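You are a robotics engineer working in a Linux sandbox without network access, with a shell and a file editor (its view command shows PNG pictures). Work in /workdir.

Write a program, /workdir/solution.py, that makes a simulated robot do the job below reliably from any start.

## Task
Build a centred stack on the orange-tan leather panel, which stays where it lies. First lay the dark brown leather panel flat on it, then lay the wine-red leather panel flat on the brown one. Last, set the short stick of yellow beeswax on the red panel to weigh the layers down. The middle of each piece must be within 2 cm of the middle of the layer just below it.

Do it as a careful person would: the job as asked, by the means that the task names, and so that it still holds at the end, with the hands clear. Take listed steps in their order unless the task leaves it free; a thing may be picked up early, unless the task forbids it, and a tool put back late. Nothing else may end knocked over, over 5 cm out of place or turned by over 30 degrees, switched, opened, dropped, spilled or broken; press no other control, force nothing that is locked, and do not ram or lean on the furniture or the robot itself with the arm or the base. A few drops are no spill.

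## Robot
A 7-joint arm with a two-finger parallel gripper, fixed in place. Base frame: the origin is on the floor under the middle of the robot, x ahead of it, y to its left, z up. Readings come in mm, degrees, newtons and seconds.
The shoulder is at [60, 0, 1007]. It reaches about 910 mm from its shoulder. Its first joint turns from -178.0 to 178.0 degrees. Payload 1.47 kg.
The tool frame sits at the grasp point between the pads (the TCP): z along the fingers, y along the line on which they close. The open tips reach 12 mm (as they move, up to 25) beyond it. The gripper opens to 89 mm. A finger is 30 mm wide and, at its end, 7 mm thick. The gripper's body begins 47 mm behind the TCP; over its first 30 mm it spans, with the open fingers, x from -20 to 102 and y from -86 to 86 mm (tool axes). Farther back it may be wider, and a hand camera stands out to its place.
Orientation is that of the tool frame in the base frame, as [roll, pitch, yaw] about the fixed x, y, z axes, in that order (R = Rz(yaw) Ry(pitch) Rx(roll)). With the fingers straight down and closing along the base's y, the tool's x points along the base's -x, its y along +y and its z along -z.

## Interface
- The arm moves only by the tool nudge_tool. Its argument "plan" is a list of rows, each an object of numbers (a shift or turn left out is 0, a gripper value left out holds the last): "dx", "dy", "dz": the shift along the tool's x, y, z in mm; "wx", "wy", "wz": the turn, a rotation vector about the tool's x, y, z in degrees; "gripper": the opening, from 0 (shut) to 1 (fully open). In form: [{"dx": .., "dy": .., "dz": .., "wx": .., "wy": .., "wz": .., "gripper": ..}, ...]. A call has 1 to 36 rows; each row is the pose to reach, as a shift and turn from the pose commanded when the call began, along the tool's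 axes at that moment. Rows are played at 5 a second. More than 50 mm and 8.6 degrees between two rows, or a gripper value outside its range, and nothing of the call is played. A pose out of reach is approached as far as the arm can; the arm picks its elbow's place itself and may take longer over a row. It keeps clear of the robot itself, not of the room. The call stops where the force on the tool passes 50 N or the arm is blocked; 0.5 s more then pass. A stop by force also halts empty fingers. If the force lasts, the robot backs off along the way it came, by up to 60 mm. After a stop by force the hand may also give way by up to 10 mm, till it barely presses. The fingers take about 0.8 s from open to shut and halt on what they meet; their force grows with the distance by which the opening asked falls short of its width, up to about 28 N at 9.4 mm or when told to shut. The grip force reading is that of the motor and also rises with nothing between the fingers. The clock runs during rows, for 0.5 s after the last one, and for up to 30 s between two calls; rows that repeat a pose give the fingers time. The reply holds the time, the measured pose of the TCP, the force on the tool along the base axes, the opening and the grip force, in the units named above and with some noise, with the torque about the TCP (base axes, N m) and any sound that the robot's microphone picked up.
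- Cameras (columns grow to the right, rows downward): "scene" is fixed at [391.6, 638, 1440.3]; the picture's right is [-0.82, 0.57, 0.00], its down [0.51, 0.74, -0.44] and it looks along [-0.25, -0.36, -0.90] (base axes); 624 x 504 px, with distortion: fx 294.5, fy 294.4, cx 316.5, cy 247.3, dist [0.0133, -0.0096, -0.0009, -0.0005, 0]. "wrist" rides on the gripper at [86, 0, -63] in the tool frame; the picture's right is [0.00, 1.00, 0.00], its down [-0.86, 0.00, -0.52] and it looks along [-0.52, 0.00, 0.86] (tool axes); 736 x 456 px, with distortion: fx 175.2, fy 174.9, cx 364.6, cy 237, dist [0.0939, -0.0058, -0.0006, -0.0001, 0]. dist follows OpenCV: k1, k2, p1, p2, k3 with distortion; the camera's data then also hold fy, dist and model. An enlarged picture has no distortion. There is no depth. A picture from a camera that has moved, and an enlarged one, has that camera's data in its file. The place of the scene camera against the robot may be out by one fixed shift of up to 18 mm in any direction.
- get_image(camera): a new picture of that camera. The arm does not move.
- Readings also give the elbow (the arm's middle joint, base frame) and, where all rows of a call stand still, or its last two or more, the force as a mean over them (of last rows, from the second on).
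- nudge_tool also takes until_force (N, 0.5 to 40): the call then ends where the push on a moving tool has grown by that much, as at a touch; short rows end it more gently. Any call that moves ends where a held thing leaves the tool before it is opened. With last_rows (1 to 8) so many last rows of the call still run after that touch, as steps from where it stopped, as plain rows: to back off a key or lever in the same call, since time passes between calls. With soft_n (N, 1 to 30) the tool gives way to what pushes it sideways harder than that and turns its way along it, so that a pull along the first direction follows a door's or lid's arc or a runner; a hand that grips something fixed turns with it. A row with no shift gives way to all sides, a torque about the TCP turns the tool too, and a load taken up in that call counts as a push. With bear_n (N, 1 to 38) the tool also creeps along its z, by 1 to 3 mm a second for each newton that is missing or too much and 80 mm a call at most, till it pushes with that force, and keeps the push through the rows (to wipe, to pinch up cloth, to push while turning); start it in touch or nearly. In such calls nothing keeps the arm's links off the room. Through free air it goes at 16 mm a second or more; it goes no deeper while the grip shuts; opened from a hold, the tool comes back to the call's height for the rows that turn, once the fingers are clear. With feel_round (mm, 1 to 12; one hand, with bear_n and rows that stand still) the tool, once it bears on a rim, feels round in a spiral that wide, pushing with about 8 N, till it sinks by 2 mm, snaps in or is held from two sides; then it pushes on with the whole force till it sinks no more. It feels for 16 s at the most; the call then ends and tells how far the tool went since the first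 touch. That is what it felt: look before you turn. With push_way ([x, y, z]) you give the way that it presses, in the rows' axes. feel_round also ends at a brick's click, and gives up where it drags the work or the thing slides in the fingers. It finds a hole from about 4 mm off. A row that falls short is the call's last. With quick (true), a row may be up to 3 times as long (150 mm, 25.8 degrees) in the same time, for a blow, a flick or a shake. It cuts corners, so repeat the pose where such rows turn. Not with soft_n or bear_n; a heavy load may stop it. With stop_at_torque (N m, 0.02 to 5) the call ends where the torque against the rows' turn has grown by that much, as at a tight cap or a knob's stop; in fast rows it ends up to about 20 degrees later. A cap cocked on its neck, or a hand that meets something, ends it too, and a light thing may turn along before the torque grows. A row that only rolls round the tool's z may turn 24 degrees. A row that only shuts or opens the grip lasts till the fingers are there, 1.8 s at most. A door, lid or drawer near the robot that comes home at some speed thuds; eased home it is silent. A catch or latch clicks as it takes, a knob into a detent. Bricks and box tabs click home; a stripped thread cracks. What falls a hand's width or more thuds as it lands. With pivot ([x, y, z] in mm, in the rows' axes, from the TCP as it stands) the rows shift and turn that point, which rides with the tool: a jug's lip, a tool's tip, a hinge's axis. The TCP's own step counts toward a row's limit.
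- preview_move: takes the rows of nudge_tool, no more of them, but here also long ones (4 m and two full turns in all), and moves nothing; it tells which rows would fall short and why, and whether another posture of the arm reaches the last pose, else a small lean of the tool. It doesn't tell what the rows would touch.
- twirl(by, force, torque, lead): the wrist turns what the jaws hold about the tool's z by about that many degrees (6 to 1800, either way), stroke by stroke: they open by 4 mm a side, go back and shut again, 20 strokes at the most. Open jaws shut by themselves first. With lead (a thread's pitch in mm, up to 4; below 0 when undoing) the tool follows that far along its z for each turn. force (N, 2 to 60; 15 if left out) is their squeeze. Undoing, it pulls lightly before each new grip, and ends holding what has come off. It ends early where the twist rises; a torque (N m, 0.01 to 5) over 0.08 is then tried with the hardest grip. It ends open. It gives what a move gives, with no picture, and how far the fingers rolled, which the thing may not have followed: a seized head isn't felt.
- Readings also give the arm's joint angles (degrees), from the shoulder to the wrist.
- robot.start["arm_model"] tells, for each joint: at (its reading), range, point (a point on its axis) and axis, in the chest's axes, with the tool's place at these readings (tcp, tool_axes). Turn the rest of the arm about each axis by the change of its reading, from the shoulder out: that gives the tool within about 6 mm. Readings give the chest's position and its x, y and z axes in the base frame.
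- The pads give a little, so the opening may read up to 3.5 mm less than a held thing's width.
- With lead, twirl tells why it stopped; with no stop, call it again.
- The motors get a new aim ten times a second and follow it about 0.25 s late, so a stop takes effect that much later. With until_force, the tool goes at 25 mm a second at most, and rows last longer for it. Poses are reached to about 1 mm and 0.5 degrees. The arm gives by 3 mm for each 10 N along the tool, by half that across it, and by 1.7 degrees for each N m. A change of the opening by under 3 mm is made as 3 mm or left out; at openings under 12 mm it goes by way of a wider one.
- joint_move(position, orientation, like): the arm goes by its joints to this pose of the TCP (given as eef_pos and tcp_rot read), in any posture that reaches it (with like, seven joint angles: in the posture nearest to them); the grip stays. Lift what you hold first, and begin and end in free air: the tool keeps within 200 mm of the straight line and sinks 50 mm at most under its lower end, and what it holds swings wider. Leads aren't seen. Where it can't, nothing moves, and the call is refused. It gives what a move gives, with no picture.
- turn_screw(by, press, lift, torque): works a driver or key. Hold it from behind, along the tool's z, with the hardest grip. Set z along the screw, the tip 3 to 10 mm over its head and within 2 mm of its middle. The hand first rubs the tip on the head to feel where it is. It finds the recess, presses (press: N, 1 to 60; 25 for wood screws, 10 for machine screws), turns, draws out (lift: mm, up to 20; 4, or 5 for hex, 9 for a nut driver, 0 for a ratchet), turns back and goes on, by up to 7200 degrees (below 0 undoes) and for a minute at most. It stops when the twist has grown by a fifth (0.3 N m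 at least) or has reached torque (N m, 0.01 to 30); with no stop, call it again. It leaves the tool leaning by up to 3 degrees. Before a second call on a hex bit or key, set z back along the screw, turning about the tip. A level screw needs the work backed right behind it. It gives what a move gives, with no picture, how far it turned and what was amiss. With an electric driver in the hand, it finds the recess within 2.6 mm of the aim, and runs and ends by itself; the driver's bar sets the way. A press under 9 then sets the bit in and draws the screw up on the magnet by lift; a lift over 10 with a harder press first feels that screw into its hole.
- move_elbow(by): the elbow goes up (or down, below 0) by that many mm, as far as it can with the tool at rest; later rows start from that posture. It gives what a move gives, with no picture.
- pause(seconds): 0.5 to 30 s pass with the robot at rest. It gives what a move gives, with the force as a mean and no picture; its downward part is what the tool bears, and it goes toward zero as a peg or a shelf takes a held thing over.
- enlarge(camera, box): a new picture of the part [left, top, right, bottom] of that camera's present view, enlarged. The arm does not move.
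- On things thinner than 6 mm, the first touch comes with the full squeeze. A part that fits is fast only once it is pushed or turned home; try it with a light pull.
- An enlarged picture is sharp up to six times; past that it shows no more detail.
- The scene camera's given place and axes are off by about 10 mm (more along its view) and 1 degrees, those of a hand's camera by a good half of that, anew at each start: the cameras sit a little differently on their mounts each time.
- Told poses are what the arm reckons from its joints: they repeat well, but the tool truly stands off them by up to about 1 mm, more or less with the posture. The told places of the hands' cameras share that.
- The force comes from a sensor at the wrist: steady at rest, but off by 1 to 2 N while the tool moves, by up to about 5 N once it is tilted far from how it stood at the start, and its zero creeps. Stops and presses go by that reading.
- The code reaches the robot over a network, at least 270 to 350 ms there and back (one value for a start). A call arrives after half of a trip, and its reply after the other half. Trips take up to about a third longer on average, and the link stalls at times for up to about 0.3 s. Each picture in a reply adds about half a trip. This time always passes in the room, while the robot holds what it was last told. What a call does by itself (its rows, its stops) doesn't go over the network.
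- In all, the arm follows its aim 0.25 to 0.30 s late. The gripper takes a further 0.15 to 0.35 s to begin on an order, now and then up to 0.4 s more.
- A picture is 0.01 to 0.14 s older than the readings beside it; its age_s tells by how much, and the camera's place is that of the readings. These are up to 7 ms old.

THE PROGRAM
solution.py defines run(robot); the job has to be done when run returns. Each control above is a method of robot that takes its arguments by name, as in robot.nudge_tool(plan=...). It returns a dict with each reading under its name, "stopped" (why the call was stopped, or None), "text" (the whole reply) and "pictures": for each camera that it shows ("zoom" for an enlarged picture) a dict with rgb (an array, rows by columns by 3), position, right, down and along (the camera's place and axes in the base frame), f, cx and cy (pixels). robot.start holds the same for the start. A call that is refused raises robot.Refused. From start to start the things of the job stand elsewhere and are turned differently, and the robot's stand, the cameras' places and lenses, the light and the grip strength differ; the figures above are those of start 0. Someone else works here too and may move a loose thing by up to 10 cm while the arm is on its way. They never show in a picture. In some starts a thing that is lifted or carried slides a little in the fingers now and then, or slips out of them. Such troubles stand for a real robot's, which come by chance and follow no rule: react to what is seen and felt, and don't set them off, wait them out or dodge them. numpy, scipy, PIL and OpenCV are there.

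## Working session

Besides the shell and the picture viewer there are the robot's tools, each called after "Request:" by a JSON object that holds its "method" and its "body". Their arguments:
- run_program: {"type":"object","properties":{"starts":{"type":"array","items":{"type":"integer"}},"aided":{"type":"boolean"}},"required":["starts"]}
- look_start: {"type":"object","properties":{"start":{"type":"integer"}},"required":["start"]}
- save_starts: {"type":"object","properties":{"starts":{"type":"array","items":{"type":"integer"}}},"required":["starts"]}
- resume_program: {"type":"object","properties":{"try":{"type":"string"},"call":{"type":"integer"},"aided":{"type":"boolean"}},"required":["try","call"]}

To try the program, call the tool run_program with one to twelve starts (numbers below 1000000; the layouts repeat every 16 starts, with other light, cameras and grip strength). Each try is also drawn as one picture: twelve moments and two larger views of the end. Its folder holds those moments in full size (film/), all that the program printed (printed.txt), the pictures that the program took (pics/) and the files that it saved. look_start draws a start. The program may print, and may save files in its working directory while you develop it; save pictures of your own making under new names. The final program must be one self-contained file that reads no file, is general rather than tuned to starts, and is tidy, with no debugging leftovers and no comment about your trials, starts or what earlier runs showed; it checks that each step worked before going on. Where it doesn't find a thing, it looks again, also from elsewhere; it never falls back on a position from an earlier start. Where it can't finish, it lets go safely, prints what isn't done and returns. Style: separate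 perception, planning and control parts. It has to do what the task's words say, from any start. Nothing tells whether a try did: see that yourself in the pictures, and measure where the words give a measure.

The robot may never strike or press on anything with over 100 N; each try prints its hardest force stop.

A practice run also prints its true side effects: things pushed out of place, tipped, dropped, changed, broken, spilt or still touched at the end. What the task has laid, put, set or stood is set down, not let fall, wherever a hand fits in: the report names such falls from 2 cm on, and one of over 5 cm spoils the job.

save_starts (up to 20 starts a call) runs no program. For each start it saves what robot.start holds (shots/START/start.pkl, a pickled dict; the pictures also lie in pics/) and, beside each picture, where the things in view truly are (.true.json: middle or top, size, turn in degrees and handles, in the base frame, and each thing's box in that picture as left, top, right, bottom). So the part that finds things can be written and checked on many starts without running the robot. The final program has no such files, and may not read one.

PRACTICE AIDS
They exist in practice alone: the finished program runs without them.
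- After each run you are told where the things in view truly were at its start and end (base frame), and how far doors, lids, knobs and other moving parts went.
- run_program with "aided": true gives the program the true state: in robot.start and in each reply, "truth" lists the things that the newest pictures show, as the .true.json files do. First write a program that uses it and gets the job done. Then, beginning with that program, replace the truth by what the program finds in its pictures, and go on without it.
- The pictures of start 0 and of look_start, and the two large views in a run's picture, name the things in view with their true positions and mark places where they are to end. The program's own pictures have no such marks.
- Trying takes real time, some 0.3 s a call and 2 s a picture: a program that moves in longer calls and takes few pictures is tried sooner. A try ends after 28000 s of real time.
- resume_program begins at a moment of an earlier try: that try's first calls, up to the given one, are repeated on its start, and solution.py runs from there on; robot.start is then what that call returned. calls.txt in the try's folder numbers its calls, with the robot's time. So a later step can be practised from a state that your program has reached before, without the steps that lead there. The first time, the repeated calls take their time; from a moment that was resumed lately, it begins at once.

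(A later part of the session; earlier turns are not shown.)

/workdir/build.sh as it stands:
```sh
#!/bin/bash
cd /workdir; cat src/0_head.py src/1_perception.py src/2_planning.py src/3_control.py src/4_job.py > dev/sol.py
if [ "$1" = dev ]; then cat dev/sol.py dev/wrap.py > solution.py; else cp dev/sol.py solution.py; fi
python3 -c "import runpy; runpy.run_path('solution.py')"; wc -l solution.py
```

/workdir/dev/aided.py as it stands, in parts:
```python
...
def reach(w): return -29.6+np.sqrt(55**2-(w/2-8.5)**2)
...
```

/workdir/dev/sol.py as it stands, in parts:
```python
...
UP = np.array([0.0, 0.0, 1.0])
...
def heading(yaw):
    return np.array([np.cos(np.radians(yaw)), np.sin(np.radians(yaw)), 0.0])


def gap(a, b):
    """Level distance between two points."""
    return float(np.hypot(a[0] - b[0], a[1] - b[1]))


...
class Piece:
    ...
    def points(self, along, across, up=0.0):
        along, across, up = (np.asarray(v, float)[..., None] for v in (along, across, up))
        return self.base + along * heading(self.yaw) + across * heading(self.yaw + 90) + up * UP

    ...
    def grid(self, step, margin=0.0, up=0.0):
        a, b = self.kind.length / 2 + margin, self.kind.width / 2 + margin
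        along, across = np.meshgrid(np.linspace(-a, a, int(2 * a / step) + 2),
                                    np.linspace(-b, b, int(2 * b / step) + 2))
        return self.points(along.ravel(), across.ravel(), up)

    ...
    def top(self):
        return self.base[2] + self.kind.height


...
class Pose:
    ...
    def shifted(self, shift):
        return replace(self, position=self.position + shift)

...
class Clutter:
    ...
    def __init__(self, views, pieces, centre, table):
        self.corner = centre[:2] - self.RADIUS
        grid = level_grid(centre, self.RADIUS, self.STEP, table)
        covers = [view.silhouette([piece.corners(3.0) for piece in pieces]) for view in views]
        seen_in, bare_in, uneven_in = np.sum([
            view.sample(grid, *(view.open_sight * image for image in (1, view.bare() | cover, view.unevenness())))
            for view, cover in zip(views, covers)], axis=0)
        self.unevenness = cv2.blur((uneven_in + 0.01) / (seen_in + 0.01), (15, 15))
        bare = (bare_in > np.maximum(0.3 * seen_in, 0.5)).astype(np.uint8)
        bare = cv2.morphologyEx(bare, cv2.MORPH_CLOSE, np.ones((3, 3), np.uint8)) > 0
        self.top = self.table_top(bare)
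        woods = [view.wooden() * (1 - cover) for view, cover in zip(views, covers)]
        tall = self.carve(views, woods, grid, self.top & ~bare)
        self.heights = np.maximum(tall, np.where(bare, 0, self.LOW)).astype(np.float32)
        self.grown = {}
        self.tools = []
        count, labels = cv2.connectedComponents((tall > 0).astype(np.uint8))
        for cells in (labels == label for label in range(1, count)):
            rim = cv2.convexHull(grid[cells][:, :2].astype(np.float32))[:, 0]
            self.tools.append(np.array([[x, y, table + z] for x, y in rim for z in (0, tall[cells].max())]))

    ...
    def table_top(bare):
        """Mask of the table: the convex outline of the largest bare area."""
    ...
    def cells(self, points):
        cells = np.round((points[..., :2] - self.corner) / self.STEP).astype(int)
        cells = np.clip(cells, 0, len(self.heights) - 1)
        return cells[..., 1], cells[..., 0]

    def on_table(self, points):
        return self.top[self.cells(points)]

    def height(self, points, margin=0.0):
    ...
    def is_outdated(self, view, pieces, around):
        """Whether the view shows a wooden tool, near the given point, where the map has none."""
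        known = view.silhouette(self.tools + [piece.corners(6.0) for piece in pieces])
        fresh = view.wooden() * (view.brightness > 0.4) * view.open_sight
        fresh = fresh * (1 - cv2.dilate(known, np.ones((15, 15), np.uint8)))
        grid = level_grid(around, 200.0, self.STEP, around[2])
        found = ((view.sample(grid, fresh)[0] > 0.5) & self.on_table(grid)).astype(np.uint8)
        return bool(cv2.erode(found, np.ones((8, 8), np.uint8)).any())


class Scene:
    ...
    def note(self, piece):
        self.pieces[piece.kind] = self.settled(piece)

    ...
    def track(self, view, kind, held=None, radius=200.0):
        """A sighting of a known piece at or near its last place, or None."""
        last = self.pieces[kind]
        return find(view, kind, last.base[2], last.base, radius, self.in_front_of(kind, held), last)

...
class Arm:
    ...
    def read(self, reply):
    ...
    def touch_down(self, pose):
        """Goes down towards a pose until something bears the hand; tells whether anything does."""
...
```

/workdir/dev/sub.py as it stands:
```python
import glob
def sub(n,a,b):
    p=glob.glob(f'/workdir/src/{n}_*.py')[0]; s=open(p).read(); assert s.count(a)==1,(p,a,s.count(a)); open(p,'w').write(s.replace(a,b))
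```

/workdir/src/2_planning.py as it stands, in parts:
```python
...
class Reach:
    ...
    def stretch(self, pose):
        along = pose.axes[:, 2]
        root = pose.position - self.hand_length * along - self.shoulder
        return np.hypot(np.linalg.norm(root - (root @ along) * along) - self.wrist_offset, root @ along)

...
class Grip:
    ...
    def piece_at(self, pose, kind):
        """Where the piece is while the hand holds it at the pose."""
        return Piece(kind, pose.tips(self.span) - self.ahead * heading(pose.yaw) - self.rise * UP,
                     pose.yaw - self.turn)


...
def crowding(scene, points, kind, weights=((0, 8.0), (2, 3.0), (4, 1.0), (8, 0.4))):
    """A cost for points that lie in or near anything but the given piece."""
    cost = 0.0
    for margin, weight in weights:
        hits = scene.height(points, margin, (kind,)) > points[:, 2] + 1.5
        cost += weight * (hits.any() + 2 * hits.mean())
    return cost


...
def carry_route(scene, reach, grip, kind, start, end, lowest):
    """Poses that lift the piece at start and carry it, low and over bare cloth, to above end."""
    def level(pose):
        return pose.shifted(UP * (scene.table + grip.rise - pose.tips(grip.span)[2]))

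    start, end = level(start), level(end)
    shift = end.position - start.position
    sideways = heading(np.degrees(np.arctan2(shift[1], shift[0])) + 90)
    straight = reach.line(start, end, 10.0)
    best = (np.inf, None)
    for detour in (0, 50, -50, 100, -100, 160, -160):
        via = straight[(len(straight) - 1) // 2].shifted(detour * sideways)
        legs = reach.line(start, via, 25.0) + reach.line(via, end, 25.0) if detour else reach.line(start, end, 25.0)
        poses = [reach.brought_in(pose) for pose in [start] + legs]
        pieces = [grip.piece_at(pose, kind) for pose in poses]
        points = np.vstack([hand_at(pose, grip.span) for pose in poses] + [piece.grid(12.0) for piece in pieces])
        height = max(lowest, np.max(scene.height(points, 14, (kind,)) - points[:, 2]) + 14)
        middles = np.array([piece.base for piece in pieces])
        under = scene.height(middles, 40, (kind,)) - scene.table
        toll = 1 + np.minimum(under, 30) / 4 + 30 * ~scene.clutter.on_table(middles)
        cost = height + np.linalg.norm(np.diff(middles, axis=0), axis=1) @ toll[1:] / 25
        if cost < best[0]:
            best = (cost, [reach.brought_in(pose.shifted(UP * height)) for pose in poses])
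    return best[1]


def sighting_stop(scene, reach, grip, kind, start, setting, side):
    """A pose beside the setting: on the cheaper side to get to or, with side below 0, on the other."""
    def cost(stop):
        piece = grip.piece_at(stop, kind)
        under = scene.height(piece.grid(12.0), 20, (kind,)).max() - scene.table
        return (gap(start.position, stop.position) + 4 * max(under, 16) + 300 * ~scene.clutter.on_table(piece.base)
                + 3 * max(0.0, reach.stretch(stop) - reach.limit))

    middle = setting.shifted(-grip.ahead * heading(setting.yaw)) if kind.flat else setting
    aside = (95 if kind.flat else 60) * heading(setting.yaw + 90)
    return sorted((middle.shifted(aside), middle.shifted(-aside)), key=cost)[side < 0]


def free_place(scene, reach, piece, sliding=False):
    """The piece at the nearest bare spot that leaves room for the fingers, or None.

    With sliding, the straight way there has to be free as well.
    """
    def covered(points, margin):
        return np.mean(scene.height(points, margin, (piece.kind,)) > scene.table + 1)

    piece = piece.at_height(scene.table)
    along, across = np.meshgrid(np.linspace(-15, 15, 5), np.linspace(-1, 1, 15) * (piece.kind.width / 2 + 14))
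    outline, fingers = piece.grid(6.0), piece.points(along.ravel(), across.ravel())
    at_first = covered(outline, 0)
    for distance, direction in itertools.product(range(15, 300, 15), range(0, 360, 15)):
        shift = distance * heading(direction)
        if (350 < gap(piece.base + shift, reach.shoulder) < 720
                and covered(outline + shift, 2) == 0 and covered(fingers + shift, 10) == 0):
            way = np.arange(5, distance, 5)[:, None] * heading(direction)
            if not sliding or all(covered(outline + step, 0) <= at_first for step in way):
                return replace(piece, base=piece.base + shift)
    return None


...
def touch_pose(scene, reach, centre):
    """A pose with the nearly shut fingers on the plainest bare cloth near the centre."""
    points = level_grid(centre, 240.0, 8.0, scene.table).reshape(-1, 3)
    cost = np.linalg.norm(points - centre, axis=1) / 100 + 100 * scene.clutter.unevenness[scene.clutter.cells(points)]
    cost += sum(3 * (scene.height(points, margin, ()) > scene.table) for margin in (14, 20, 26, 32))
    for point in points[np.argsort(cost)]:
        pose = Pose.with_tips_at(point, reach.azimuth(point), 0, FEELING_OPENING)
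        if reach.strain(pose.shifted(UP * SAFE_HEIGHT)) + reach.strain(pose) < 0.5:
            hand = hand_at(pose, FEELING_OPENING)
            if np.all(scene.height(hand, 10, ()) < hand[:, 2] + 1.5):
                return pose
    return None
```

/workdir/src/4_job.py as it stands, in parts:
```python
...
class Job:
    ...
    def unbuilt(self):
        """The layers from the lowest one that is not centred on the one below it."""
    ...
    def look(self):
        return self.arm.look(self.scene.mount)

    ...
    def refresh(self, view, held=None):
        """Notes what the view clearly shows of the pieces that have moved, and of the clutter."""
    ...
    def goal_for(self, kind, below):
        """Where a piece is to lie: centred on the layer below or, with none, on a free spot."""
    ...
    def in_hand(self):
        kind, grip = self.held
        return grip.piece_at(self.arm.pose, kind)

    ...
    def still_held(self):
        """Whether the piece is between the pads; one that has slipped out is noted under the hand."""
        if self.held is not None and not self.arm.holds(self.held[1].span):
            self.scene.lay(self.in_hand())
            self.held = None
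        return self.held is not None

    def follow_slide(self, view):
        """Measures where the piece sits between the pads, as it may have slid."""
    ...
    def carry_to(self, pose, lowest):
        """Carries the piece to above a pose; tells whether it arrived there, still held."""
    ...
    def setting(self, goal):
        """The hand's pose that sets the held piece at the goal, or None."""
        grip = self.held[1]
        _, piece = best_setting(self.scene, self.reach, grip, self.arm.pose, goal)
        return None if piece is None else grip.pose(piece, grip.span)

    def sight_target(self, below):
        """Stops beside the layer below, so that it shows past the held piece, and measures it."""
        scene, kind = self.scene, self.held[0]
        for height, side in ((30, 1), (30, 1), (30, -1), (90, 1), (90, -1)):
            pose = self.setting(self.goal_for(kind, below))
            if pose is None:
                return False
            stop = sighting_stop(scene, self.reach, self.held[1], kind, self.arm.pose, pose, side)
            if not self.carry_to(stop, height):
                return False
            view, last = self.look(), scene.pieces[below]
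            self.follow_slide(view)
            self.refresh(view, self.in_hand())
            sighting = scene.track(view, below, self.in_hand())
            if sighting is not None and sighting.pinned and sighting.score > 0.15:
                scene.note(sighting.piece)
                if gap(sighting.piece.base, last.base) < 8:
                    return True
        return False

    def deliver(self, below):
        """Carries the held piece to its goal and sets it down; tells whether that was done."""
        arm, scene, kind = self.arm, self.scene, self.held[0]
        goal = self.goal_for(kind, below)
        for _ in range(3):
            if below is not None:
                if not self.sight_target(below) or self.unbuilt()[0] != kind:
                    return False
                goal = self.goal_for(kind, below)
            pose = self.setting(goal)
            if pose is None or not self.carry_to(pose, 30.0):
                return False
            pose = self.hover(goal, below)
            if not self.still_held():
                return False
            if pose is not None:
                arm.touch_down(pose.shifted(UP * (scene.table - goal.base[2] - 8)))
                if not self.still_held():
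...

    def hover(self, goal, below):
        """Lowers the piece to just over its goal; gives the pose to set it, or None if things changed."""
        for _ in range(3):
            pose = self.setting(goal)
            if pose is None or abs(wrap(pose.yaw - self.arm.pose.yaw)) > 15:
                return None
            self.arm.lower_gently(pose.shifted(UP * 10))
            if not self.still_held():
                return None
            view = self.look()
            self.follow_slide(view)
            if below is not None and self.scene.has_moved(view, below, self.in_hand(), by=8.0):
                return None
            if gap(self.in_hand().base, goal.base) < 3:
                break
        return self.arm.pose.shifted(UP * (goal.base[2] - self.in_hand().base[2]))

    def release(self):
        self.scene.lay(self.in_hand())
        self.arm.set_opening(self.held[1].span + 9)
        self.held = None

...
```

View /workdir/pics/a.png

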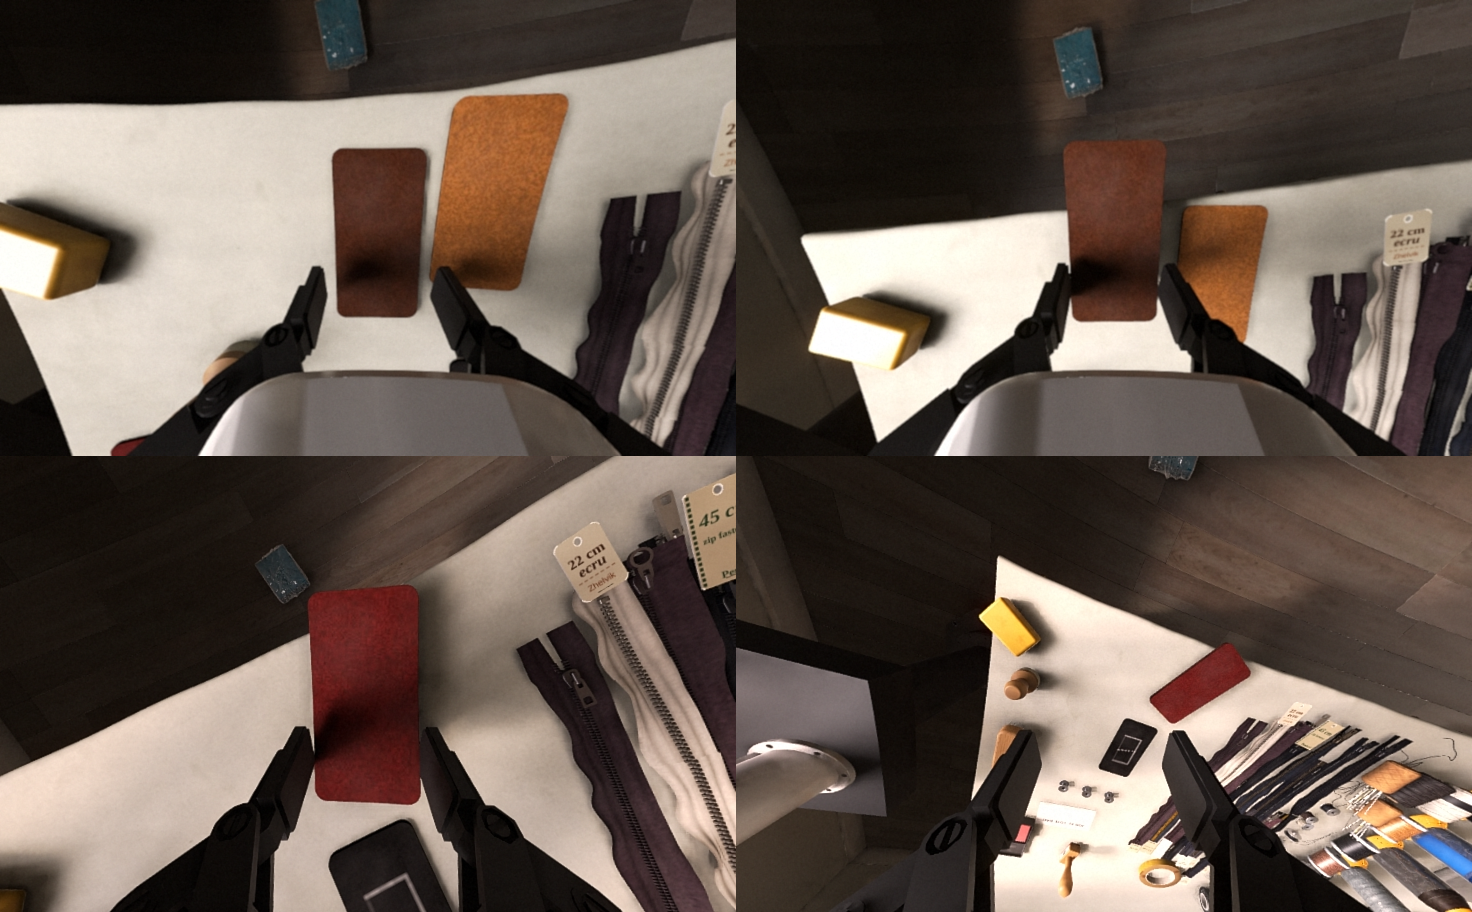

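```bash
cd /workdir; python3 - <<'E'
import sys; sys.path.insert(0,'dev')
from sub import sub
s=open('src/2_planning.py').read()
s=s.replace("> points[:, 2] + 1.5","> points[:, 2] + 0.5").replace("< hand[:, 2] + 1.5","< hand[:, 2] + 0.5")
a=s.index('def sighting_stop'); b=s.index('def free_place')
s=s[:a]+'''def sighting_stops(scene, reach, grip, kind, setting):
    """Poses near the setting from which the layer below shows past the held piece, the safest first."""
    def risk(stop):
        piece = grip.piece_at(stop, kind)
        under = np.mean(scene.height(piece.grid(12.0), 10, (kind,)) - scene.table)
        return (under + 50 * ~scene.clutter.well_on_table(piece.base) + gap(stop.position, setting.position) / 50
                + max(0.0, reach.stretch(stop) - reach.limit))

    return sorted((setting.shifted(ahead * heading(setting.yaw) + aside * heading(setting.yaw + 90))
                   for ahead, aside in ((0, 95), (0, -95), (-50, 95), (-50, -95), (-140, 0))), key=risk)


'''+s[b:]
s=s.replace("30 * ~scene.clutter.on_table(middles)","30 * ~scene.clutter.well_on_table(middles)")
open('src/2_planning.py','w').write(s)
sub(1,'''        self.top = self.table_top(bare)
''','''        top = self.table_top(bare)
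        self.from_edge = cv2.distanceTransform(top.astype(np.uint8), cv2.DIST_L2, 5) * self.STEP
''')
sub(1,"self.top & ~bare","top & ~bare")
sub(1,'''    def on_table(self, points):
        return self.top[self.cells(points)]
''','''    def well_on_table(self, points):
        return self.from_edge[self.cells(points)] > 30
''')
sub(1,'''"""Whether the view shows a wooden tool, near the given point, where the map has none."""''','''"""Whether the view shows a wooden tool, near the given point, where the map has bare cloth."""''')
sub(1,'''& self.on_table(grid)).astype(np.uint8)''','''& self.well_on_table(grid)
                 & (self.height(grid) == 0)).astype(np.uint8)''')
s=open('src/4_job.py').read()
a=s.index('    def sight_target('); b=s.index('    def hover(')
s=s[:a]+'''    def sight_target(self, below):
        """Takes the held piece aside, so that the layer below shows past it, and measures that layer."""
        scene, (kind, grip) = self.scene, self.held
        for choice, height in ((0, 30), (1, 30), (2, 30), (0, 90), (1, 90)):
            pose = self.setting(self.goal_for(kind, below))
            if pose is None or not self.carry_to(sighting_stops(scene, self.reach, grip, kind, pose)[choice], height):
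                return False
            view = self.look()
            self.follow_slide(view)
            self.refresh(view, self.in_hand())
            sighting = scene.track(view, below, self.in_hand())
            if sighting is not None and sighting.pinned and sighting.score > 0.25:
                scene.note(sighting.piece)
                return True
        return False

    def deliver(self, below):
        """Carries the held piece to its goal and sets it down; tells whether that was done."""
        arm, scene, kind = self.arm, self.scene, self.held[0]
        for _ in range(3):
            goal = self.goal_for(kind, below)
            pose = self.setting(goal)
            if pose is None or not self.carry_to(pose, 30.0):
                return False
            pose = self.hover(goal, below)
            if pose is not None:
                arm.touch_down(pose.shifted(UP * (scene.table - goal.base[2] - 8)))
                if self.still_held() and (below is None or -2.5 < self.in_hand().base[2] - goal.base[2] < 25):
                    self.release()
                    return True
            if not self.still_held():
                return False
            if below is not None and not (self.sight_target(below) and self.unbuilt()[0] == kind):
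                return False
        return False

'''+s[b:]
open('src/4_job.py','w').write(s)
E
./build.sh dev
```

```text
1438 solution.py
```

Request:
{"method": "run_program", "body": {"starts": [47,25,40,53,58,62,67,76], "aided": true}}

```text
start 47: the program ran to its end; ended at 162 s after 83 calls; force stops 0; side effects: none; picture: runs/016_start47/film.png
truly, at the start (base frame, mm): stiff leather panel middle [165.0, 664.0, 761.0], turned -139.0 degrees; stiff leather panel middle [206.0, 735.0, 761.0], turned -141.0 degrees; stiff leather panel middle [184.0, 379.0, 761.0], turned -130.0 degrees; beeswax block middle [3.0, 518.0, 770.0], turned 15.0 degrees; felt dauber middle [149.0, 517.0, 787.0], turned -135.0 degrees; nail brush middle [241.0, 425.0, 777.0], turned -45.0 degrees; empty bobbin middle [379.0, 450.0, 766.0], turned -55.0 degrees; stiff leather panel middle [347.0, 602.0, 761.0], turned -137.0 degrees; empty bobbin middle [414.0, 485.0, 766.0], turned -95.0 degrees; zip tape middle [373.0, 686.0, 762.0], turned to -0.0 degrees (shut 0.0, open 100.0); empty bobbin middle [450.0, 521.0, 766.0], turned -135.0 degrees; two-way coil zip middle [408.0, 639.0, 764.0], turned -135.0 degrees
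truly, at the end (base frame, mm): stiff leather panel middle [205.0, 736.0, 761.0], turned -142.0 degrees; stiff leather panel middle [207.0, 736.0, 767.0], turned -142.0 degrees; beeswax block middle [207.0, 740.0, 779.0], turned 108.0 degrees; zip tape middle [295.0, 778.0, 762.0], turned to 0.0 degrees (shut 0.0, open 100.0); zip slider middle [298.0, 776.0, 762.0], slid to -0.0 (shut 0.0, open 312.0); zip pull middle [305.0, 768.0, 765.0], turned to -0.0 degrees (shut 0.0, open 165.0); zip tape middle [301.0, 817.0, 764.0], turned to 0.0 degrees (shut 0.0, open 100.0); zip tape middle [336.0, 733.0, 761.0], turned to 0.0 degrees (shut 0.0, open 100.0); zip pull middle [303.0, 848.0, 765.0], turned to -0.0 degrees (shut 0.0, open 165.0); zip slider middle [311.0, 839.0, 762.0], slid to -0.0 (shut 0.0, open 364.0); zip tape middle [349.0, 767.0, 763.0], turned to -0.0 degrees (shut 0.0, open 100.0); zip tape middle [322.0, 831.0, 763.0], turned to -0.0 degrees (shut 0.0, open 100.0); zip tape middle [361.0, 785.0, 762.0], turned to 0.0 degrees (shut 0.0, open 100.0); zip pull middle [305.0, 873.0, 765.0], turned to -0.0 degrees (shut 0.0, open 165.0); zip slider middle [315.0, 862.0, 762.0], slid to 0.0 (shut 0.0, open 403.0); zip tape middle [328.0, 847.0, 761.0], turned to -0.0 degrees (shut 0.0, open 100.0)
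truly, parts that move: zip tape turns from 0 (shut) to 100 (open) degrees: -0 at the start, -0 to -0 on the way, -0 at the end; zip tape turns from 0 (shut) to 100 (open) degrees: 0 at the start, 0 to 0 on the way, 0 at the end; zip tape turns from 0 (shut) to 100 (open) degrees: 0 at the start, 0 to 0 on the way, 0 at the end; zip tape turns from 0 (shut) to 100 (open) degrees: -0 at the start, -0 to -0 on the way, -0 at the end; zip tape turns from 0 (shut) to 100 (open) degrees: 0 at the start, 0 to 0 on the way, 0 at the end; zip tape turns from 0 (shut) to 100 (open) degrees: -0 at the start, -0 to -0 on the way, -0 at the end; zip tape turns from 0 (shut) to 100 (open) degrees: 0 at the start, 0 to 0 on the way, 0 at the end; zip pull turns from 0 (shut) to 165 (open) degrees: -0 at the start, -0 to -0 on the way, -0 at the end
The brown panel lies 1 mm off the middle of the orange panel.
The red panel lies 0 mm off the middle of the brown panel.
The beeswax lies 2 mm off the middle of the red panel.

start 25: the program ran to its end; ended at 184 s after 98 calls; force stops 0; side effects: none; picture: runs/016_start25/film.png
truly, at the start (base frame, mm): stiff leather panel middle [-16.0, 610.0, 761.0], turned -139.0 degrees; stiff leather panel middle [425.0, 576.0, 761.0], turned -133.0 degrees; stiff leather panel middle [230.0, 675.0, 761.0], turned -130.0 degrees; beeswax block middle [118.0, 753.0, 770.0], turned 169.0 degrees; felt dauber middle [139.0, 476.0, 787.0], turned -135.0 degrees; nail brush middle [231.0, 384.0, 777.0], turned -45.0 degrees; stiff leather panel middle [337.0, 561.0, 761.0], turned -137.0 degrees; empty bobbin middle [369.0, 409.0, 766.0], turned -55.0 degrees; empty bobbin middle [404.0, 444.0, 766.0], turned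 -95.0 degrees; empty bobbin middle [440.0, 480.0, 766.0], turned -135.0 degrees; job card middle [462.0, 361.0, 761.0], turned -131.0 degrees; two-way coil zip middle [408.0, 709.0, 764.0], turned -135.0 degrees; zip tape middle [447.0, 664.0, 762.0], turned to 0.0 degrees (shut 0.0, open 100.0); zip tape middle [373.0, 757.0, 762.0], turned to -0.0 degrees (shut 0.0, open 100.0); zip tape middle [485.0, 619.0, 762.0], turned to -0.0 degrees (shut 0.0, open 100.0)
truly, at the end (base frame, mm): stiff leather panel middle [424.0, 578.0, 764.0], turned 47.0 degrees; stiff leather panel middle [425.0, 576.0, 761.0], turned -133.0 degrees; stiff leather panel middle [424.0, 578.0, 767.0], turned -134.0 degrees; beeswax block middle [424.0, 579.0, 779.0], turned 137.0 degrees; zip tape middle [485.0, 619.0, 762.0], turned to -0.0 degrees (shut 0.0, open 100.0); zip tape middle [447.0, 664.0, 762.0], turned to 0.0 degrees (shut 0.0, open 100.0); stiff leather panel middle [337.0, 561.0, 761.0], turned -137.0 degrees; gold-toothed zip middle [491.0, 658.0, 762.0], turned -135.0 degrees; zip tape middle [526.0, 570.0, 763.0], turned to -0.0 degrees (shut 0.0, open 100.0); lower zip slider middle [528.0, 569.0, 762.0], slid to -0.0 (shut 0.0, open 344.0); empty bobbin middle [440.0, 480.0, 766.0], turned -135.0 degrees; lower zip pull middle [533.0, 563.0, 765.0], turned to -0.0 degrees (shut 0.0, open 165.0); zip tape middle [537.0, 609.0, 762.0], turned to 0.0 degrees (shut 0.0, open 100.0); zip tape middle [452.0, 701.0, 761.0], turned to 0.0 degrees (shut 0.0, open 100.0); zip slider middle [445.0, 704.0, 762.0], slid to 0.0 (shut 0.0, open 103.0); zip pull middle [441.0, 710.0, 765.0], turned to -0.0 degrees (shut 0.0, open 165.0)
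truly, parts that move: zip tape turns from 0 (shut) to 100 (open) degrees: 0 at the start, 0 to 0 on the way, 0 at the end; zip tape turns from 0 (shut) to 100 (open) degrees: -0 at the start, -0 to -0 on the way, -0 at the end; zip tape turns from 0 (shut) to 100 (open) degrees: -0 at the start, -0 to -0 on the way, -0 at the end; zip tape turns from 0 (shut) to 100 (open) degrees: 0 at the start, 0 to 0 on the way, 0 at the end; zip pull turns from 0 (shut) to 165 (open) degrees: -0 at the start, -0 to -0 on the way, -0 at the end; zip tape turns from 0 (shut) to 100 (open) degrees: 0 at the start, 0 to 0 on the way, 0 at the end; zip tape turns from 0 (shut) to 100 (open) degrees: -0 at the start, -0 to -0 on the way, -0 at the end; zip tape turns from 0 (shut) to 100 (open) degrees: 0 at the start, 0 to 0 on the way, 0 at the end
The brown panel lies 1 mm off the middle of the orange panel.
The red panel lies 1 mm off the middle of the brown panel.
The beeswax lies 2 mm off the middle of the red panel.

start 40: the program ran to its end; ended at 143 s after 74 calls; force stops 0; side effects: none; picture: runs/016_start40/film.png
truly, at the start (base frame, mm): stiff leather panel middle [201.0, 632.0, 761.0], turned -139.0 degrees; stiff leather panel middle [77.0, 565.0, 761.0], turned -96.0 degrees; stiff leather panel middle [427.0, 450.0, 761.0], turned -130.0 degrees; beeswax block middle [168.0, 413.0, 770.0], turned 3.0 degrees; job card middle [471.0, 211.0, 761.0], turned -131.0 degrees; empty bobbin middle [378.0, 259.0, 766.0], turned -55.0 degrees; rubber stamp middle [590.0, 160.0, 799.0], turned -55.0 degrees; ink pad middle [459.0, 58.0, 768.0], turned -135.0 degrees; empty bobbin middle [413.0, 294.0, 766.0], turned -95.0 degrees; empty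 bobbin middle [448.0, 330.0, 766.0], turned -135.0 degrees; nail brush middle [240.0, 234.0, 777.0], turned -45.0 degrees; stiff leather panel middle [346.0, 411.0, 761.0], turned -137.0 degrees; zip tape middle [526.0, 428.0, 763.0], turned to -0.0 degrees (shut 0.0, open 100.0); zip tape middle [485.0, 478.0, 762.0], turned to -0.0 degrees (shut 0.0, open 100.0); zip tape middle [537.0, 467.0, 762.0], turned to 0.0 degrees (shut 0.0, open 100.0); felt dauber middle [148.0, 326.0, 787.0], turned -135.0 degrees
truly, at the end (base frame, mm): stiff leather panel middle [76.0, 565.0, 764.0], turned -96.0 degrees; stiff leather panel middle [77.0, 565.0, 761.0], turned -96.0 degrees; stiff leather panel middle [76.0, 565.0, 767.0], turned -95.0 degrees; beeswax block middle [78.0, 566.0, 779.0], turned 14.0 degrees; felt dauber middle [148.0, 326.0, 787.0], turned -135.0 degrees; zip tape middle [294.0, 707.0, 762.0], turned to -0.0 degrees (shut 0.0, open 100.0); zip tape middle [335.0, 662.0, 761.0], turned to 0.0 degrees (shut 0.0, open 100.0); zip tape middle [301.0, 746.0, 764.0], turned to 0.0 degrees (shut 0.0, open 100.0); zip tape middle [373.0, 616.0, 762.0], turned to 0.0 degrees (shut 0.0, open 100.0); zip tape middle [349.0, 697.0, 763.0], turned to -0.1 degrees (shut 0.0, open 100.0); stiff leather panel middle [346.0, 411.0, 761.0], turned -137.0 degrees; zip tape middle [322.0, 760.0, 763.0], turned to -0.0 degrees (shut 0.0, open 100.0); zip tape middle [361.0, 714.0, 762.0], turned to 0.0 degrees (shut 0.0, open 100.0); fine metal zip middle [393.0, 652.0, 764.0], turned -135.0 degrees; two-way coil zip middle [409.0, 569.0, 764.0], turned -134.0 degrees; zip tape middle [403.0, 668.0, 762.0], turned to -0.0 degrees (shut 0.0, open 100.0)
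truly, parts that move: zip tape turns from 0 (shut) to 100 (open) degrees: -0 at the start, -0 to -0 on the way, -0 at the end; zip tape turns from 0 (shut) to 100 (open) degrees: -0 at the start, -0 to -0 on the way, -0 at the end; zip tape turns from 0 (shut) to 100 (open) degrees: 0 at the start, 0 to 0 on the way, -0 at the end; zip tape turns from 0 (shut) to 100 (open) degrees: 0 at the start, 0 to 0 on the way, 0 at the end; zip slider slides from 0 (shut) to 103 (open) mm: 0 at the start, 0 to 0 on the way, 0 at the end; zip tape turns from 0 (shut) to 100 (open) degrees: 0 at the start, 0 to 0 on the way, 0 at the end; zip tape turns from 0 (shut) to 100 (open) degrees: -0 at the start, -0 to -0 on the way, 0 at the end; zip pull turns from 0 (shut) to 165 (open) degrees: -0 at the start, -0 to -0 on the way, -0 at the end
The brown panel lies 1 mm off the middle of the orange panel.
The red panel lies 1 mm off the middle of the brown panel.
The beeswax lies 0 mm off the middle of the red panel.

start 53: the program ran to its end; ended at 174 s after 98 calls; force stops 0; side effects: none; picture: runs/016_start53/film.png
truly, at the start (base frame, mm): stiff leather panel middle [525.0, 219.0, 761.0], turned 176.0 degrees; stiff leather panel middle [464.0, 364.0, 761.0], turned 80.0 degrees; stiff leather panel middle [438.0, 98.0, 761.0], turned -175.0 degrees; beeswax block middle [311.0, 406.0, 770.0], turned -78.0 degrees; felt dauber middle [335.0, 162.0, 787.0], turned 180.0 degrees; nail brush middle [335.0, 32.0, 777.0], turned -90.0 degrees; stiff leather panel middle [535.0, 82.0, 761.0], turned 178.0 degrees; empty bobbin middle [450.0, -48.0, 766.0], turned -100.0 degrees
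truly, at the end (base frame, mm): stiff leather panel middle [462.0, 365.0, 764.0], turned 80.0 degrees; stiff leather panel middle [464.0, 364.0, 761.0], turned 80.0 degrees; stiff leather panel middle [462.0, 365.0, 767.0], turned -100.0 degrees; beeswax block middle [462.0, 366.0, 779.0], turned -10.0 degrees; felt dauber middle [335.0, 162.0, 787.0], turned 180.0 degrees; zip pull middle [709.0, 376.0, 765.0], turned to -0.0 degrees (shut 0.0, open 165.0); zip tape middle [706.0, 330.0, 761.0], turned to 0.0 degrees (shut 0.0, open 100.0); zip slider middle [709.0, 388.0, 762.0], slid to -0.0 (shut 0.0, open 312.0); zip tape middle [709.0, 391.0, 762.0], turned to 0.0 degrees (shut 0.0, open 100.0); zip tape middle [699.0, 271.0, 762.0], turned to -0.0 degrees (shut 0.0, open 100.0); two-way coil zip middle [690.0, 213.0, 764.0], turned 180.0 degrees; zip tape middle [739.0, 346.0, 763.0], turned to -0.0 degrees (shut 0.0, open 100.0); zip tape middle [741.0, 414.0, 764.0], turned to 0.0 degrees (shut 0.0, open 100.0); fine metal zip middle [739.0, 282.0, 764.0], turned -180.0 degrees; stiff leather panel middle [535.0, 82.0, 761.0], turned 178.0 degrees; zip tape middle [761.0, 349.0, 762.0], turned to 0.0 degrees (shut 0.0, open 100.0)
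truly, parts that move: zip tape turns from 0 (shut) to 100 (open) degrees: -0 at the start, -0 to -0 on the way, -0 at the end; zip tape turns from 0 (shut) to 100 (open) degrees: 0 at the start, 0 to 0 on the way, 0 at the end; zip tape turns from 0 (shut) to 100 (open) degrees: 0 at the start, 0 to 0 on the way, 0 at the end; zip tape turns from 0 (shut) to 100 (open) degrees: 0 at the start, 0 to 0 on the way, 0 at the end; zip tape turns from 0 (shut) to 100 (open) degrees: -0.1 at the start, -0.1 to -0.1 on the way, -0.1 at the end; zip tape turns from 0 (shut) to 100 (open) degrees: 0 at the start, 0 to 0 on the way, 0 at the end; zip tape turns from 0 (shut) to 100 (open) degrees: -0 at the start, -0 to -0 on the way, -0 at the end; zip pull turns from 0 (shut) to 165 (open) degrees: -0 at the start, -0 to -0 on the way, -0 at the end
The brown panel lies 2 mm off the middle of the orange panel.
The red panel lies 0 mm off the middle of the brown panel.
The beeswax lies 1 mm off the middle of the red panel.

start 58: the program ran to its end; ended at 139 s after 72 calls; force stops 0; side effects: none; picture: runs/016_start58/film.png
truly, at the start (base frame, mm): stiff leather panel middle [277.0, 608.0, 761.0], turned -139.0 degrees; stiff leather panel middle [171.0, 669.0, 761.0], turned -35.0 degrees; stiff leather panel middle [267.0, 471.0, 761.0], turned -130.0 degrees; beeswax block middle [66.0, 619.0, 770.0], turned 95.0 degrees; empty bobbin middle [433.0, 344.0, 766.0], turned -55.0 degrees; job card middle [527.0, 296.0, 761.0], turned -131.0 degrees; empty bobbin middle [469.0, 380.0, 766.0], turned -95.0 degrees; ink pad middle [515.0, 143.0, 768.0], turned -135.0 degrees; nail brush middle [296.0, 320.0, 777.0], turned -45.0 degrees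; empty bobbin middle [504.0, 415.0, 766.0], turned -135.0 degrees; rubber stamp middle [646.0, 245.0, 799.0], turned -55.0 degrees; stiff leather panel middle [402.0, 496.0, 761.0], turned -137.0 degrees; felt dauber middle [204.0, 412.0, 787.0], turned -135.0 degrees; zip tape middle [562.0, 534.0, 763.0], turned to -0.0 degrees (shut 0.0, open 100.0); lower zip slider middle [563.0, 534.0, 762.0], slid to -0.0 (shut 0.0, open 344.0); zip tape middle [520.0, 584.0, 762.0], turned to -0.0 degrees (shut 0.0, open 100.0)
truly, at the end (base frame, mm): stiff leather panel middle [170.0, 669.0, 764.0], turned 145.0 degrees; stiff leather panel middle [171.0, 669.0, 761.0], turned -35.0 degrees; stiff leather panel middle [169.0, 669.0, 767.0], turned 145.0 degrees; beeswax block middle [169.0, 669.0, 779.0], turned 55.0 degrees; zip pull middle [341.0, 803.0, 765.0], turned to -0.0 degrees (shut 0.0, open 165.0); zip tape middle [330.0, 813.0, 762.0], turned to 0.0 degrees (shut 0.0, open 100.0); zip slider middle [333.0, 811.0, 762.0], slid to -0.0 (shut 0.0, open 312.0); zip tape middle [371.0, 768.0, 761.0], turned to 0.0 degrees (shut 0.0, open 100.0); zip tape middle [408.0, 721.0, 762.0], turned to -0.0 degrees (shut 0.0, open 100.0); zip tape middle [337.0, 852.0, 764.0], turned to 0.0 degrees (shut 0.0, open 100.0); felt dauber middle [204.0, 412.0, 787.0], turned -135.0 degrees; zip tape middle [384.0, 803.0, 763.0], turned to -0.0 degrees (shut 0.0, open 100.0); fine metal zip middle [428.0, 758.0, 764.0], turned -135.0 degrees; zip tape middle [357.0, 866.0, 763.0], turned to -0.0 degrees (shut 0.0, open 100.0); zip tape middle [397.0, 820.0, 762.0], turned to 0.0 degrees (shut 0.0, open 100.0); two-way coil zip middle [443.0, 674.0, 764.0], turned -135.0 degrees
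truly, parts that move: zip tape turns from 0 (shut) to 100 (open) degrees: -0 at the start, -0 to -0 on the way, -0 at the end; lower zip slider slides from 0 (shut) to 344 (open) mm: -0 at the start, -0 to -0 on the way, -0 at the end; zip tape turns from 0 (shut) to 100 (open) degrees: -0 at the start, -0 to -0 on the way, -0 at the end; zip pull turns from 0 (shut) to 165 (open) degrees: -0 at the start, -0 to -0 on the way, -0 at the end; zip tape turns from 0 (shut) to 100 (open) degrees: 0 at the start, 0 to 0 on the way, 0 at the end; zip slider slides from 0 (shut) to 312 (open) mm: -0 at the start, -0 to -0 on the way, -0 at the end; zip tape turns from 0 (shut) to 100 (open) degrees: 0 at the start, 0 to 0 on the way, 0 at the end; zip tape turns from 0 (shut) to 100 (open) degrees: -0 at the start, -0 to -0 on the way, -0 at the end
The brown panel lies 1 mm off the middle of the orange panel.
The red panel lies 1 mm off the middle of the brown panel.
The beeswax lies 3 mm off the middle of the red panel.

start 62: the program ran to its end; ended at 174 s after 93 calls; force stops 0; side effects: none; picture: runs/016_start62/film.png
truly, at the start (base frame, mm): stiff leather panel middle [525.0, 379.0, 761.0], turned 176.0 degrees; stiff leather panel middle [633.0, 387.0, 761.0], turned -26.0 degrees; stiff leather panel middle [484.0, 219.0, 761.0], turned -175.0 degrees; beeswax block middle [357.0, 379.0, 770.0], turned 145.0 degrees; felt dauber middle [385.0, 313.0, 787.0], turned 180.0 degrees; nail brush middle [385.0, 183.0, 777.0], turned -90.0 degrees
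truly, at the end (base frame, mm): stiff leather panel middle [632.0, 388.0, 764.0], turned 154.0 degrees; stiff leather panel middle [633.0, 387.0, 761.0], turned -26.0 degrees; stiff leather panel middle [632.0, 388.0, 767.0], turned 154.0 degrees; beeswax block middle [632.0, 389.0, 779.0], turned -116.0 degrees; zip tape middle [759.0, 341.0, 762.0], turned to 0.0 degrees (shut 0.0, open 100.0); zip slider middle [759.0, 338.0, 762.0], slid to -0.0 (shut 0.0, open 312.0); zip pull middle [759.0, 326.0, 765.0], turned to -0.0 degrees (shut 0.0, open 165.0); zip tape middle [791.0, 364.0, 764.0], turned to 0.0 degrees (shut 0.0, open 100.0); stiff leather panel middle [585.0, 233.0, 761.0], turned 178.0 degrees; zip tape middle [756.0, 280.0, 761.0], turned to 0.0 degrees (shut 0.0, open 100.0); zip pull middle [814.0, 384.0, 765.0], turned to -0.0 degrees (shut 0.0, open 165.0); zip tape middle [789.0, 296.0, 763.0], turned to -0.0 degrees (shut 0.0, open 100.0); zip slider middle [813.0, 374.0, 762.0], slid to -0.0 (shut 0.0, open 364.0); zip tape middle [815.0, 359.0, 763.0], turned to -0.0 degrees (shut 0.0, open 100.0); zip tape middle [811.0, 299.0, 762.0], turned to 0.0 degrees (shut 0.0, open 100.0); zip pull middle [833.0, 402.0, 765.0], turned to -0.0 degrees (shut 0.0, open 165.0)
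truly, parts that move: zip tape turns from 0 (shut) to 100 (open) degrees: 0 at the start, 0 to 0 on the way, 0 at the end; zip tape turns from 0 (shut) to 100 (open) degrees: 0 at the start, 0 to 0 on the way, 0 at the end; zip tape turns from 0 (shut) to 100 (open) degrees: -0 at the start, -0 to -0 on the way, -0 at the end; zip tape turns from 0 (shut) to 100 (open) degrees: -0 at the start, -0 to -0 on the way, -0 at the end; zip tape turns from 0 (shut) to 100 (open) degrees: 0 at the start, 0 to 0 on the way, 0 at the end; zip pull turns from 0 (shut) to 165 (open) degrees: -0 at the start, -0 to -0 on the way, -0 at the end; zip slider slides from 0 (shut) to 312 (open) mm: -0 at the start, -0 to -0 on the way, -0 at the end; zip tape turns from 0 (shut) to 100 (open) degrees: 0 at the start, 0 to 0 on the way, 0 at the end
The brown panel lies 1 mm off the middle of the orange panel.
The red panel lies 1 mm off the middle of the brown panel.
The beeswax lies 2 mm off the middle of the red panel.

start 67: the program ran to its end; ended at 139 s after 73 calls; force stops 0; side effects: none; picture: runs/016_start67/film.png
truly, at the start (base frame, mm): stiff leather panel middle [112.0, 485.0, 761.0], turned -139.0 degrees; stiff leather panel middle [214.0, 571.0, 761.0], turned -11.0 degrees; stiff leather panel middle [267.0, 325.0, 761.0], turned -130.0 degrees; beeswax block middle [-5.0, 445.0, 770.0], turned -174.0 degrees; felt dauber middle [142.0, 332.0, 787.0], turned -135.0 degrees; nail brush middle [234.0, 240.0, 777.0], turned -45.0 degrees; stiff leather panel middle [340.0, 417.0, 761.0], turned -137.0 degrees; empty bobbin middle [372.0, 265.0, 766.0], turned -55.0 degrees; empty bobbin middle [407.0, 300.0, 766.0], turned -95.0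 degrees; empty bobbin middle [443.0, 335.0, 766.0], turned -135.0 degrees; job card middle [465.0, 217.0, 761.0], turned -131.0 degrees; two-way coil zip middle [408.0, 568.0, 764.0], turned -135.0 degrees; zip tape middle [373.0, 615.0, 762.0], turned to -0.0 degrees (shut 0.0, open 100.0); zip tape middle [447.0, 522.0, 762.0], turned to 0.0 degrees (shut 0.0, open 100.0)
truly, at the end (base frame, mm): stiff leather panel middle [216.0, 570.0, 767.0], turned 169.0 degrees; beeswax block middle [217.0, 572.0, 779.0], turned 108.0 degrees; zip tape middle [336.0, 662.0, 761.0], turned to 0.0 degrees (shut 0.0, open 100.0); zip pull middle [305.0, 697.0, 765.0], turned to -0.0 degrees (shut 0.0, open 165.0); zip slider middle [298.0, 705.0, 762.0], slid to -0.0 (shut 0.0, open 312.0); zip tape middle [295.0, 707.0, 762.0], turned to 0.0 degrees (shut 0.0, open 100.0); zip tape middle [373.0, 615.0, 762.0], turned to -0.0 degrees (shut 0.0, open 100.0); zip tape middle [349.0, 697.0, 763.0], turned to -0.0 degrees (shut 0.0, open 100.0); fine metal zip middle [393.0, 652.0, 764.0], turned -135.0 degrees; two-way coil zip middle [408.0, 568.0, 764.0], turned -135.0 degrees; zip tape middle [301.0, 746.0, 764.0], turned to 0.0 degrees (shut 0.0, open 100.0); stiff leather panel middle [340.0, 417.0, 761.0], turned -137.0 degrees; zip tape middle [361.0, 714.0, 762.0], turned to 0.0 degrees (shut 0.0, open 100.0); zip tape middle [403.0, 668.0, 762.0], turned to -0.0 degrees (shut 0.0, open 100.0); zip tape middle [429.0, 602.0, 765.0], turned to -0.1 degrees (shut 0.0, open 100.0); zip tape middle [322.0, 760.0, 763.0], turned to -0.0 degrees (shut 0.0, open 100.0)
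truly, parts that move: zip tape turns from 0 (shut) to 100 (open) degrees: -0 at the start, -0 to -0 on the way, -0 at the end; zip tape turns from 0 (shut) to 100 (open) degrees: 0 at the start, 0 to 0 on the way, 0 at the end; zip tape turns from 0 (shut) to 100 (open) degrees: 0 at the start, 0 to 0 on the way, 0 at the end; zip pull turns from 0 (shut) to 165 (open) degrees: -0 at the start, -0 to -0 on the way, -0 at the end; zip slider slides from 0 (shut) to 312 (open) mm: -0 at the start, -0 to -0 on the way, -0 at the end; zip tape turns from 0 (shut) to 100 (open) degrees: 0 at the start, 0 to 0 on the way, 0 at the end; zip tape turns from 0 (shut) to 100 (open) degrees: -0 at the start, -0 to -0 on the way, -0 at the end; zip tape turns from 0 (shut) to 100 (open) degrees: 0 at the start, 0 to 0 on the way, 0 at the end
The brown panel lies 1 mm off the middle of the orange panel.
The red panel lies 1 mm off the middle of the brown panel.
The beeswax lies 2 mm off the middle of the red panel.

start 76: the program ran to its end; ended at 141 s after 72 calls; force stops 0; side effects: none; picture: runs/016_start76/film.png
truly, at the start (base frame, mm): stiff leather panel middle [100.0, 617.0, 761.0], turned -139.0 degrees; stiff leather panel middle [197.0, 462.0, 761.0], turned -20.0 degrees; stiff leather panel middle [281.0, 361.0, 761.0], turned -130.0 degrees; beeswax block middle [68.0, 372.0, 770.0], turned 41.0 degrees; felt dauber middle [139.0, 334.0, 787.0], turned -135.0 degrees
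truly, at the end (base frame, mm): stiff leather panel middle [197.0, 461.0, 764.0], turned 160.0 degrees; stiff leather panel middle [199.0, 463.0, 767.0], turned 160.0 degrees; beeswax block middle [200.0, 466.0, 779.0], turned 70.0 degrees; felt dauber middle [139.0, 334.0, 787.0], turned -135.0 degrees; stiff leather panel middle [337.0, 419.0, 761.0], turned -137.0 degrees; nail brush middle [231.0, 243.0, 777.0], turned -45.0 degrees; two-way coil zip middle [373.0, 603.0, 764.0], turned -135.0 degrees; zip tape middle [411.0, 558.0, 762.0], turned to 0.0 degrees (shut 0.0, open 100.0); zip tape middle [337.0, 651.0, 762.0], turned to -0.0 degrees (shut 0.0, open 100.0); zip tape middle [449.0, 513.0, 762.0], turned to -0.0 degrees (shut 0.0, open 100.0); zip tape middle [300.0, 697.0, 761.0], turned to 0.0 degrees (shut 0.0, open 100.0); empty bobbin middle [369.0, 267.0, 766.0], turned -55.0 degrees; empty bobbin middle [404.0, 303.0, 766.0], turned -95.0 degrees; empty bobbin middle [440.0, 338.0, 766.0], turned -135.0 degrees; gold-toothed zip middle [456.0, 552.0, 762.0], turned -135.0 degrees; zip pull middle [270.0, 732.0, 765.0], turned to -0.0 degrees (shut 0.0, open 165.0)
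truly, parts that move: zip tape turns from 0 (shut) to 100 (open) degrees: -0 at the start, -0 to -0 on the way, -0 at the end; zip tape turns from 0 (shut) to 100 (open) degrees: 0 at the start, 0 to 0 on the way, 0 at the end; zip pull turns from 0 (shut) to 165 (open) degrees: -0 at the start, -0 to -0 on the way, -0 at the end; zip tape turns from 0 (shut) to 100 (open) degrees: 0 at the start, 0 to 0 on the way, 0 at the end; zip slider slides from 0 (shut) to 312 (open) mm: -0 at the start, -0 to -0 on the way, -0 at the end; zip tape turns from 0 (shut) to 100 (open) degrees: 0 at the start, 0 to 0 on the way, 0 at the end; zip tape turns from 0 (shut) to 100 (open) degrees: -0.1 at the start, -0.1 to -0.1 on the way, -0.1 at the end; zip tape turns from 0 (shut) to 100 (open) degrees: 0 at the start, 0 to 0 on the way, 0 at the end
The brown panel lies 1 mm off the middle of the orange panel.
The red panel lies 2 mm off the middle of the brown panel.
The beeswax lies 1 mm off the middle of the red panel.
```

```bash
cd /workdir; sed -i 's/|< survey"/"/; s/| awk .*| cut/| sed -E "s,(ora|bro|red|bee)\\([^)]*\\) ,,g; s, \\[[-0-9., ]*\\],," | cut/' dev/brief.sh; sed -i 's/s, \\\[\[-0-9., \]\*\\\],,/s= \\\\[[-0-9., ]*\\\\]==/' dev/brief.sh; cat > dev/brief.sh <<'E'
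#!/bin/bash
grep -E "NOTE|REFUSED|PREVIEW|SOUND|< (pick|grasp|hover) (False|None)|> (search|slide_clear|let_go_here|sight_target)|< approach|^> map_table" /workdir/runs/$1/log.txt | sed -E 's/ tips=\[[^]]*\] w=[0-9.]+//; s/; the commanded pose.*//; s/(ora|bro|red|bee)\([^)]*\) //g; s/NOTE nudge_tool stopped in row [0-9]+: the held thing left the tool/SLIP/; s/ False$//; s/^ *//; s/< approach /A/' | cut -c1-170 | tr '\n' ';'; echo
E
cat > dev/last.sh <<'E'
#!/bin/bash
cd /workdir; n=$(ls runs | tail -1 | cut -c1-3); for d in runs/${n}_*; do echo -n "== $(basename $d): "; dev/brief.sh $(basename $d); done
E
chmod +x dev/*.sh; dev/last.sh
```

```text
== 016_start25: AG(t0 s66 a20.0 b0 o76 l8) t=50.1 False ;> map_table [view,view,view,view];AG(t0 s66 a0.0 b0 o76 l0) t=105.3 False ;SLIP;AG(t0 s66 a0.0 b0 o76 l0) t=126.0 False ;AG(t270 s60 a0.0 b0.0 o82 l16) t=157.3 False ;
== 016_start40: AG(t0 s66 a0.0 b0 o76 l0) t=58.6 False ;AG(t0 s66 a0.0 b0 o74 l0) t=87.2 False ;AG(t0 s40 a0.0 b0.0 o62 l0) t=119.2 False ;
== 016_start47: REFUSED joint_move it found no way there; nothing moved;AG(t0 s66 a-40.0 b0 o76 l32) t=54.5 False ;AG(t0 s66 a-10.0 b0 o76 l20) t=84.4 False ;AG(t0 s40 a0.0 b0.0 o62 l16) t=121.5 False ;> search bee;< pick False t=131.4 ;AG(t0 s40 a0.0 b0.0 o62 l16) t=136.5 False ;
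== 016_start53: AG(t0 s66 a0.0 b0 o76 l0) t=52.4 False ;SLIP;AG(t0 s66 a0.0 b0 o76 l0) t=72.4 False ;AG(t180 s66 a0.0 b0 o76 l0) t=101.3 False ;SLIP;AG(t180 s66 a0.0 b0 o76 l0) t=120.6 False ;AG(t270 s60 a0.0 b0.0 o82 l0) t=149.9 False ;
== 016_start58: AG(t0 s66 a0.0 b0 o76 l0) t=53.0 False ;AG(t0 s66 a-20.0 b0 o76 l0) t=84.4 False ;AG(t0 s40 a0.0 b0.0 o62 l0) t=114.0 False ;
== 016_start62: AG(t0 s66 a0.0 b0 o76 l0) t=56.0 False ;AG(t0 s66 a-10.0 b0 o76 l0) t=85.2 False ;AG(t270 s60 a0.0 b0.0 o82 l0) t=115.1 False ;> search bee;< pick False t=123.7 ;AG(t180 s40 a0.0 b0.0 o62 l0) t=128.8 False ;SLIP;AG(t180 s40 a0.0 b0.0 o62 l0) t=148.4 False ;
== 016_start67: REFUSED joint_move it found no way there; nothing moved;AG(t0 s66 a0.0 b0 o76 l0) t=53.0 False ;AG(t0 s66 a30.0 b0 o76 l8) t=82.3 False ;AG(t90 s60 a0.0 b0.0 o82 l0) t=113.0 False ;
== 016_start76: AG(t0 s66 a0.0 b0 o76 l0) t=53.8 False ;AG(t0 s66 a0.0 b0 o74 l0) t=86.6 False ;AG(t0 s40 a0.0 b0.0 o62 l0) t=116.0 False ;
```

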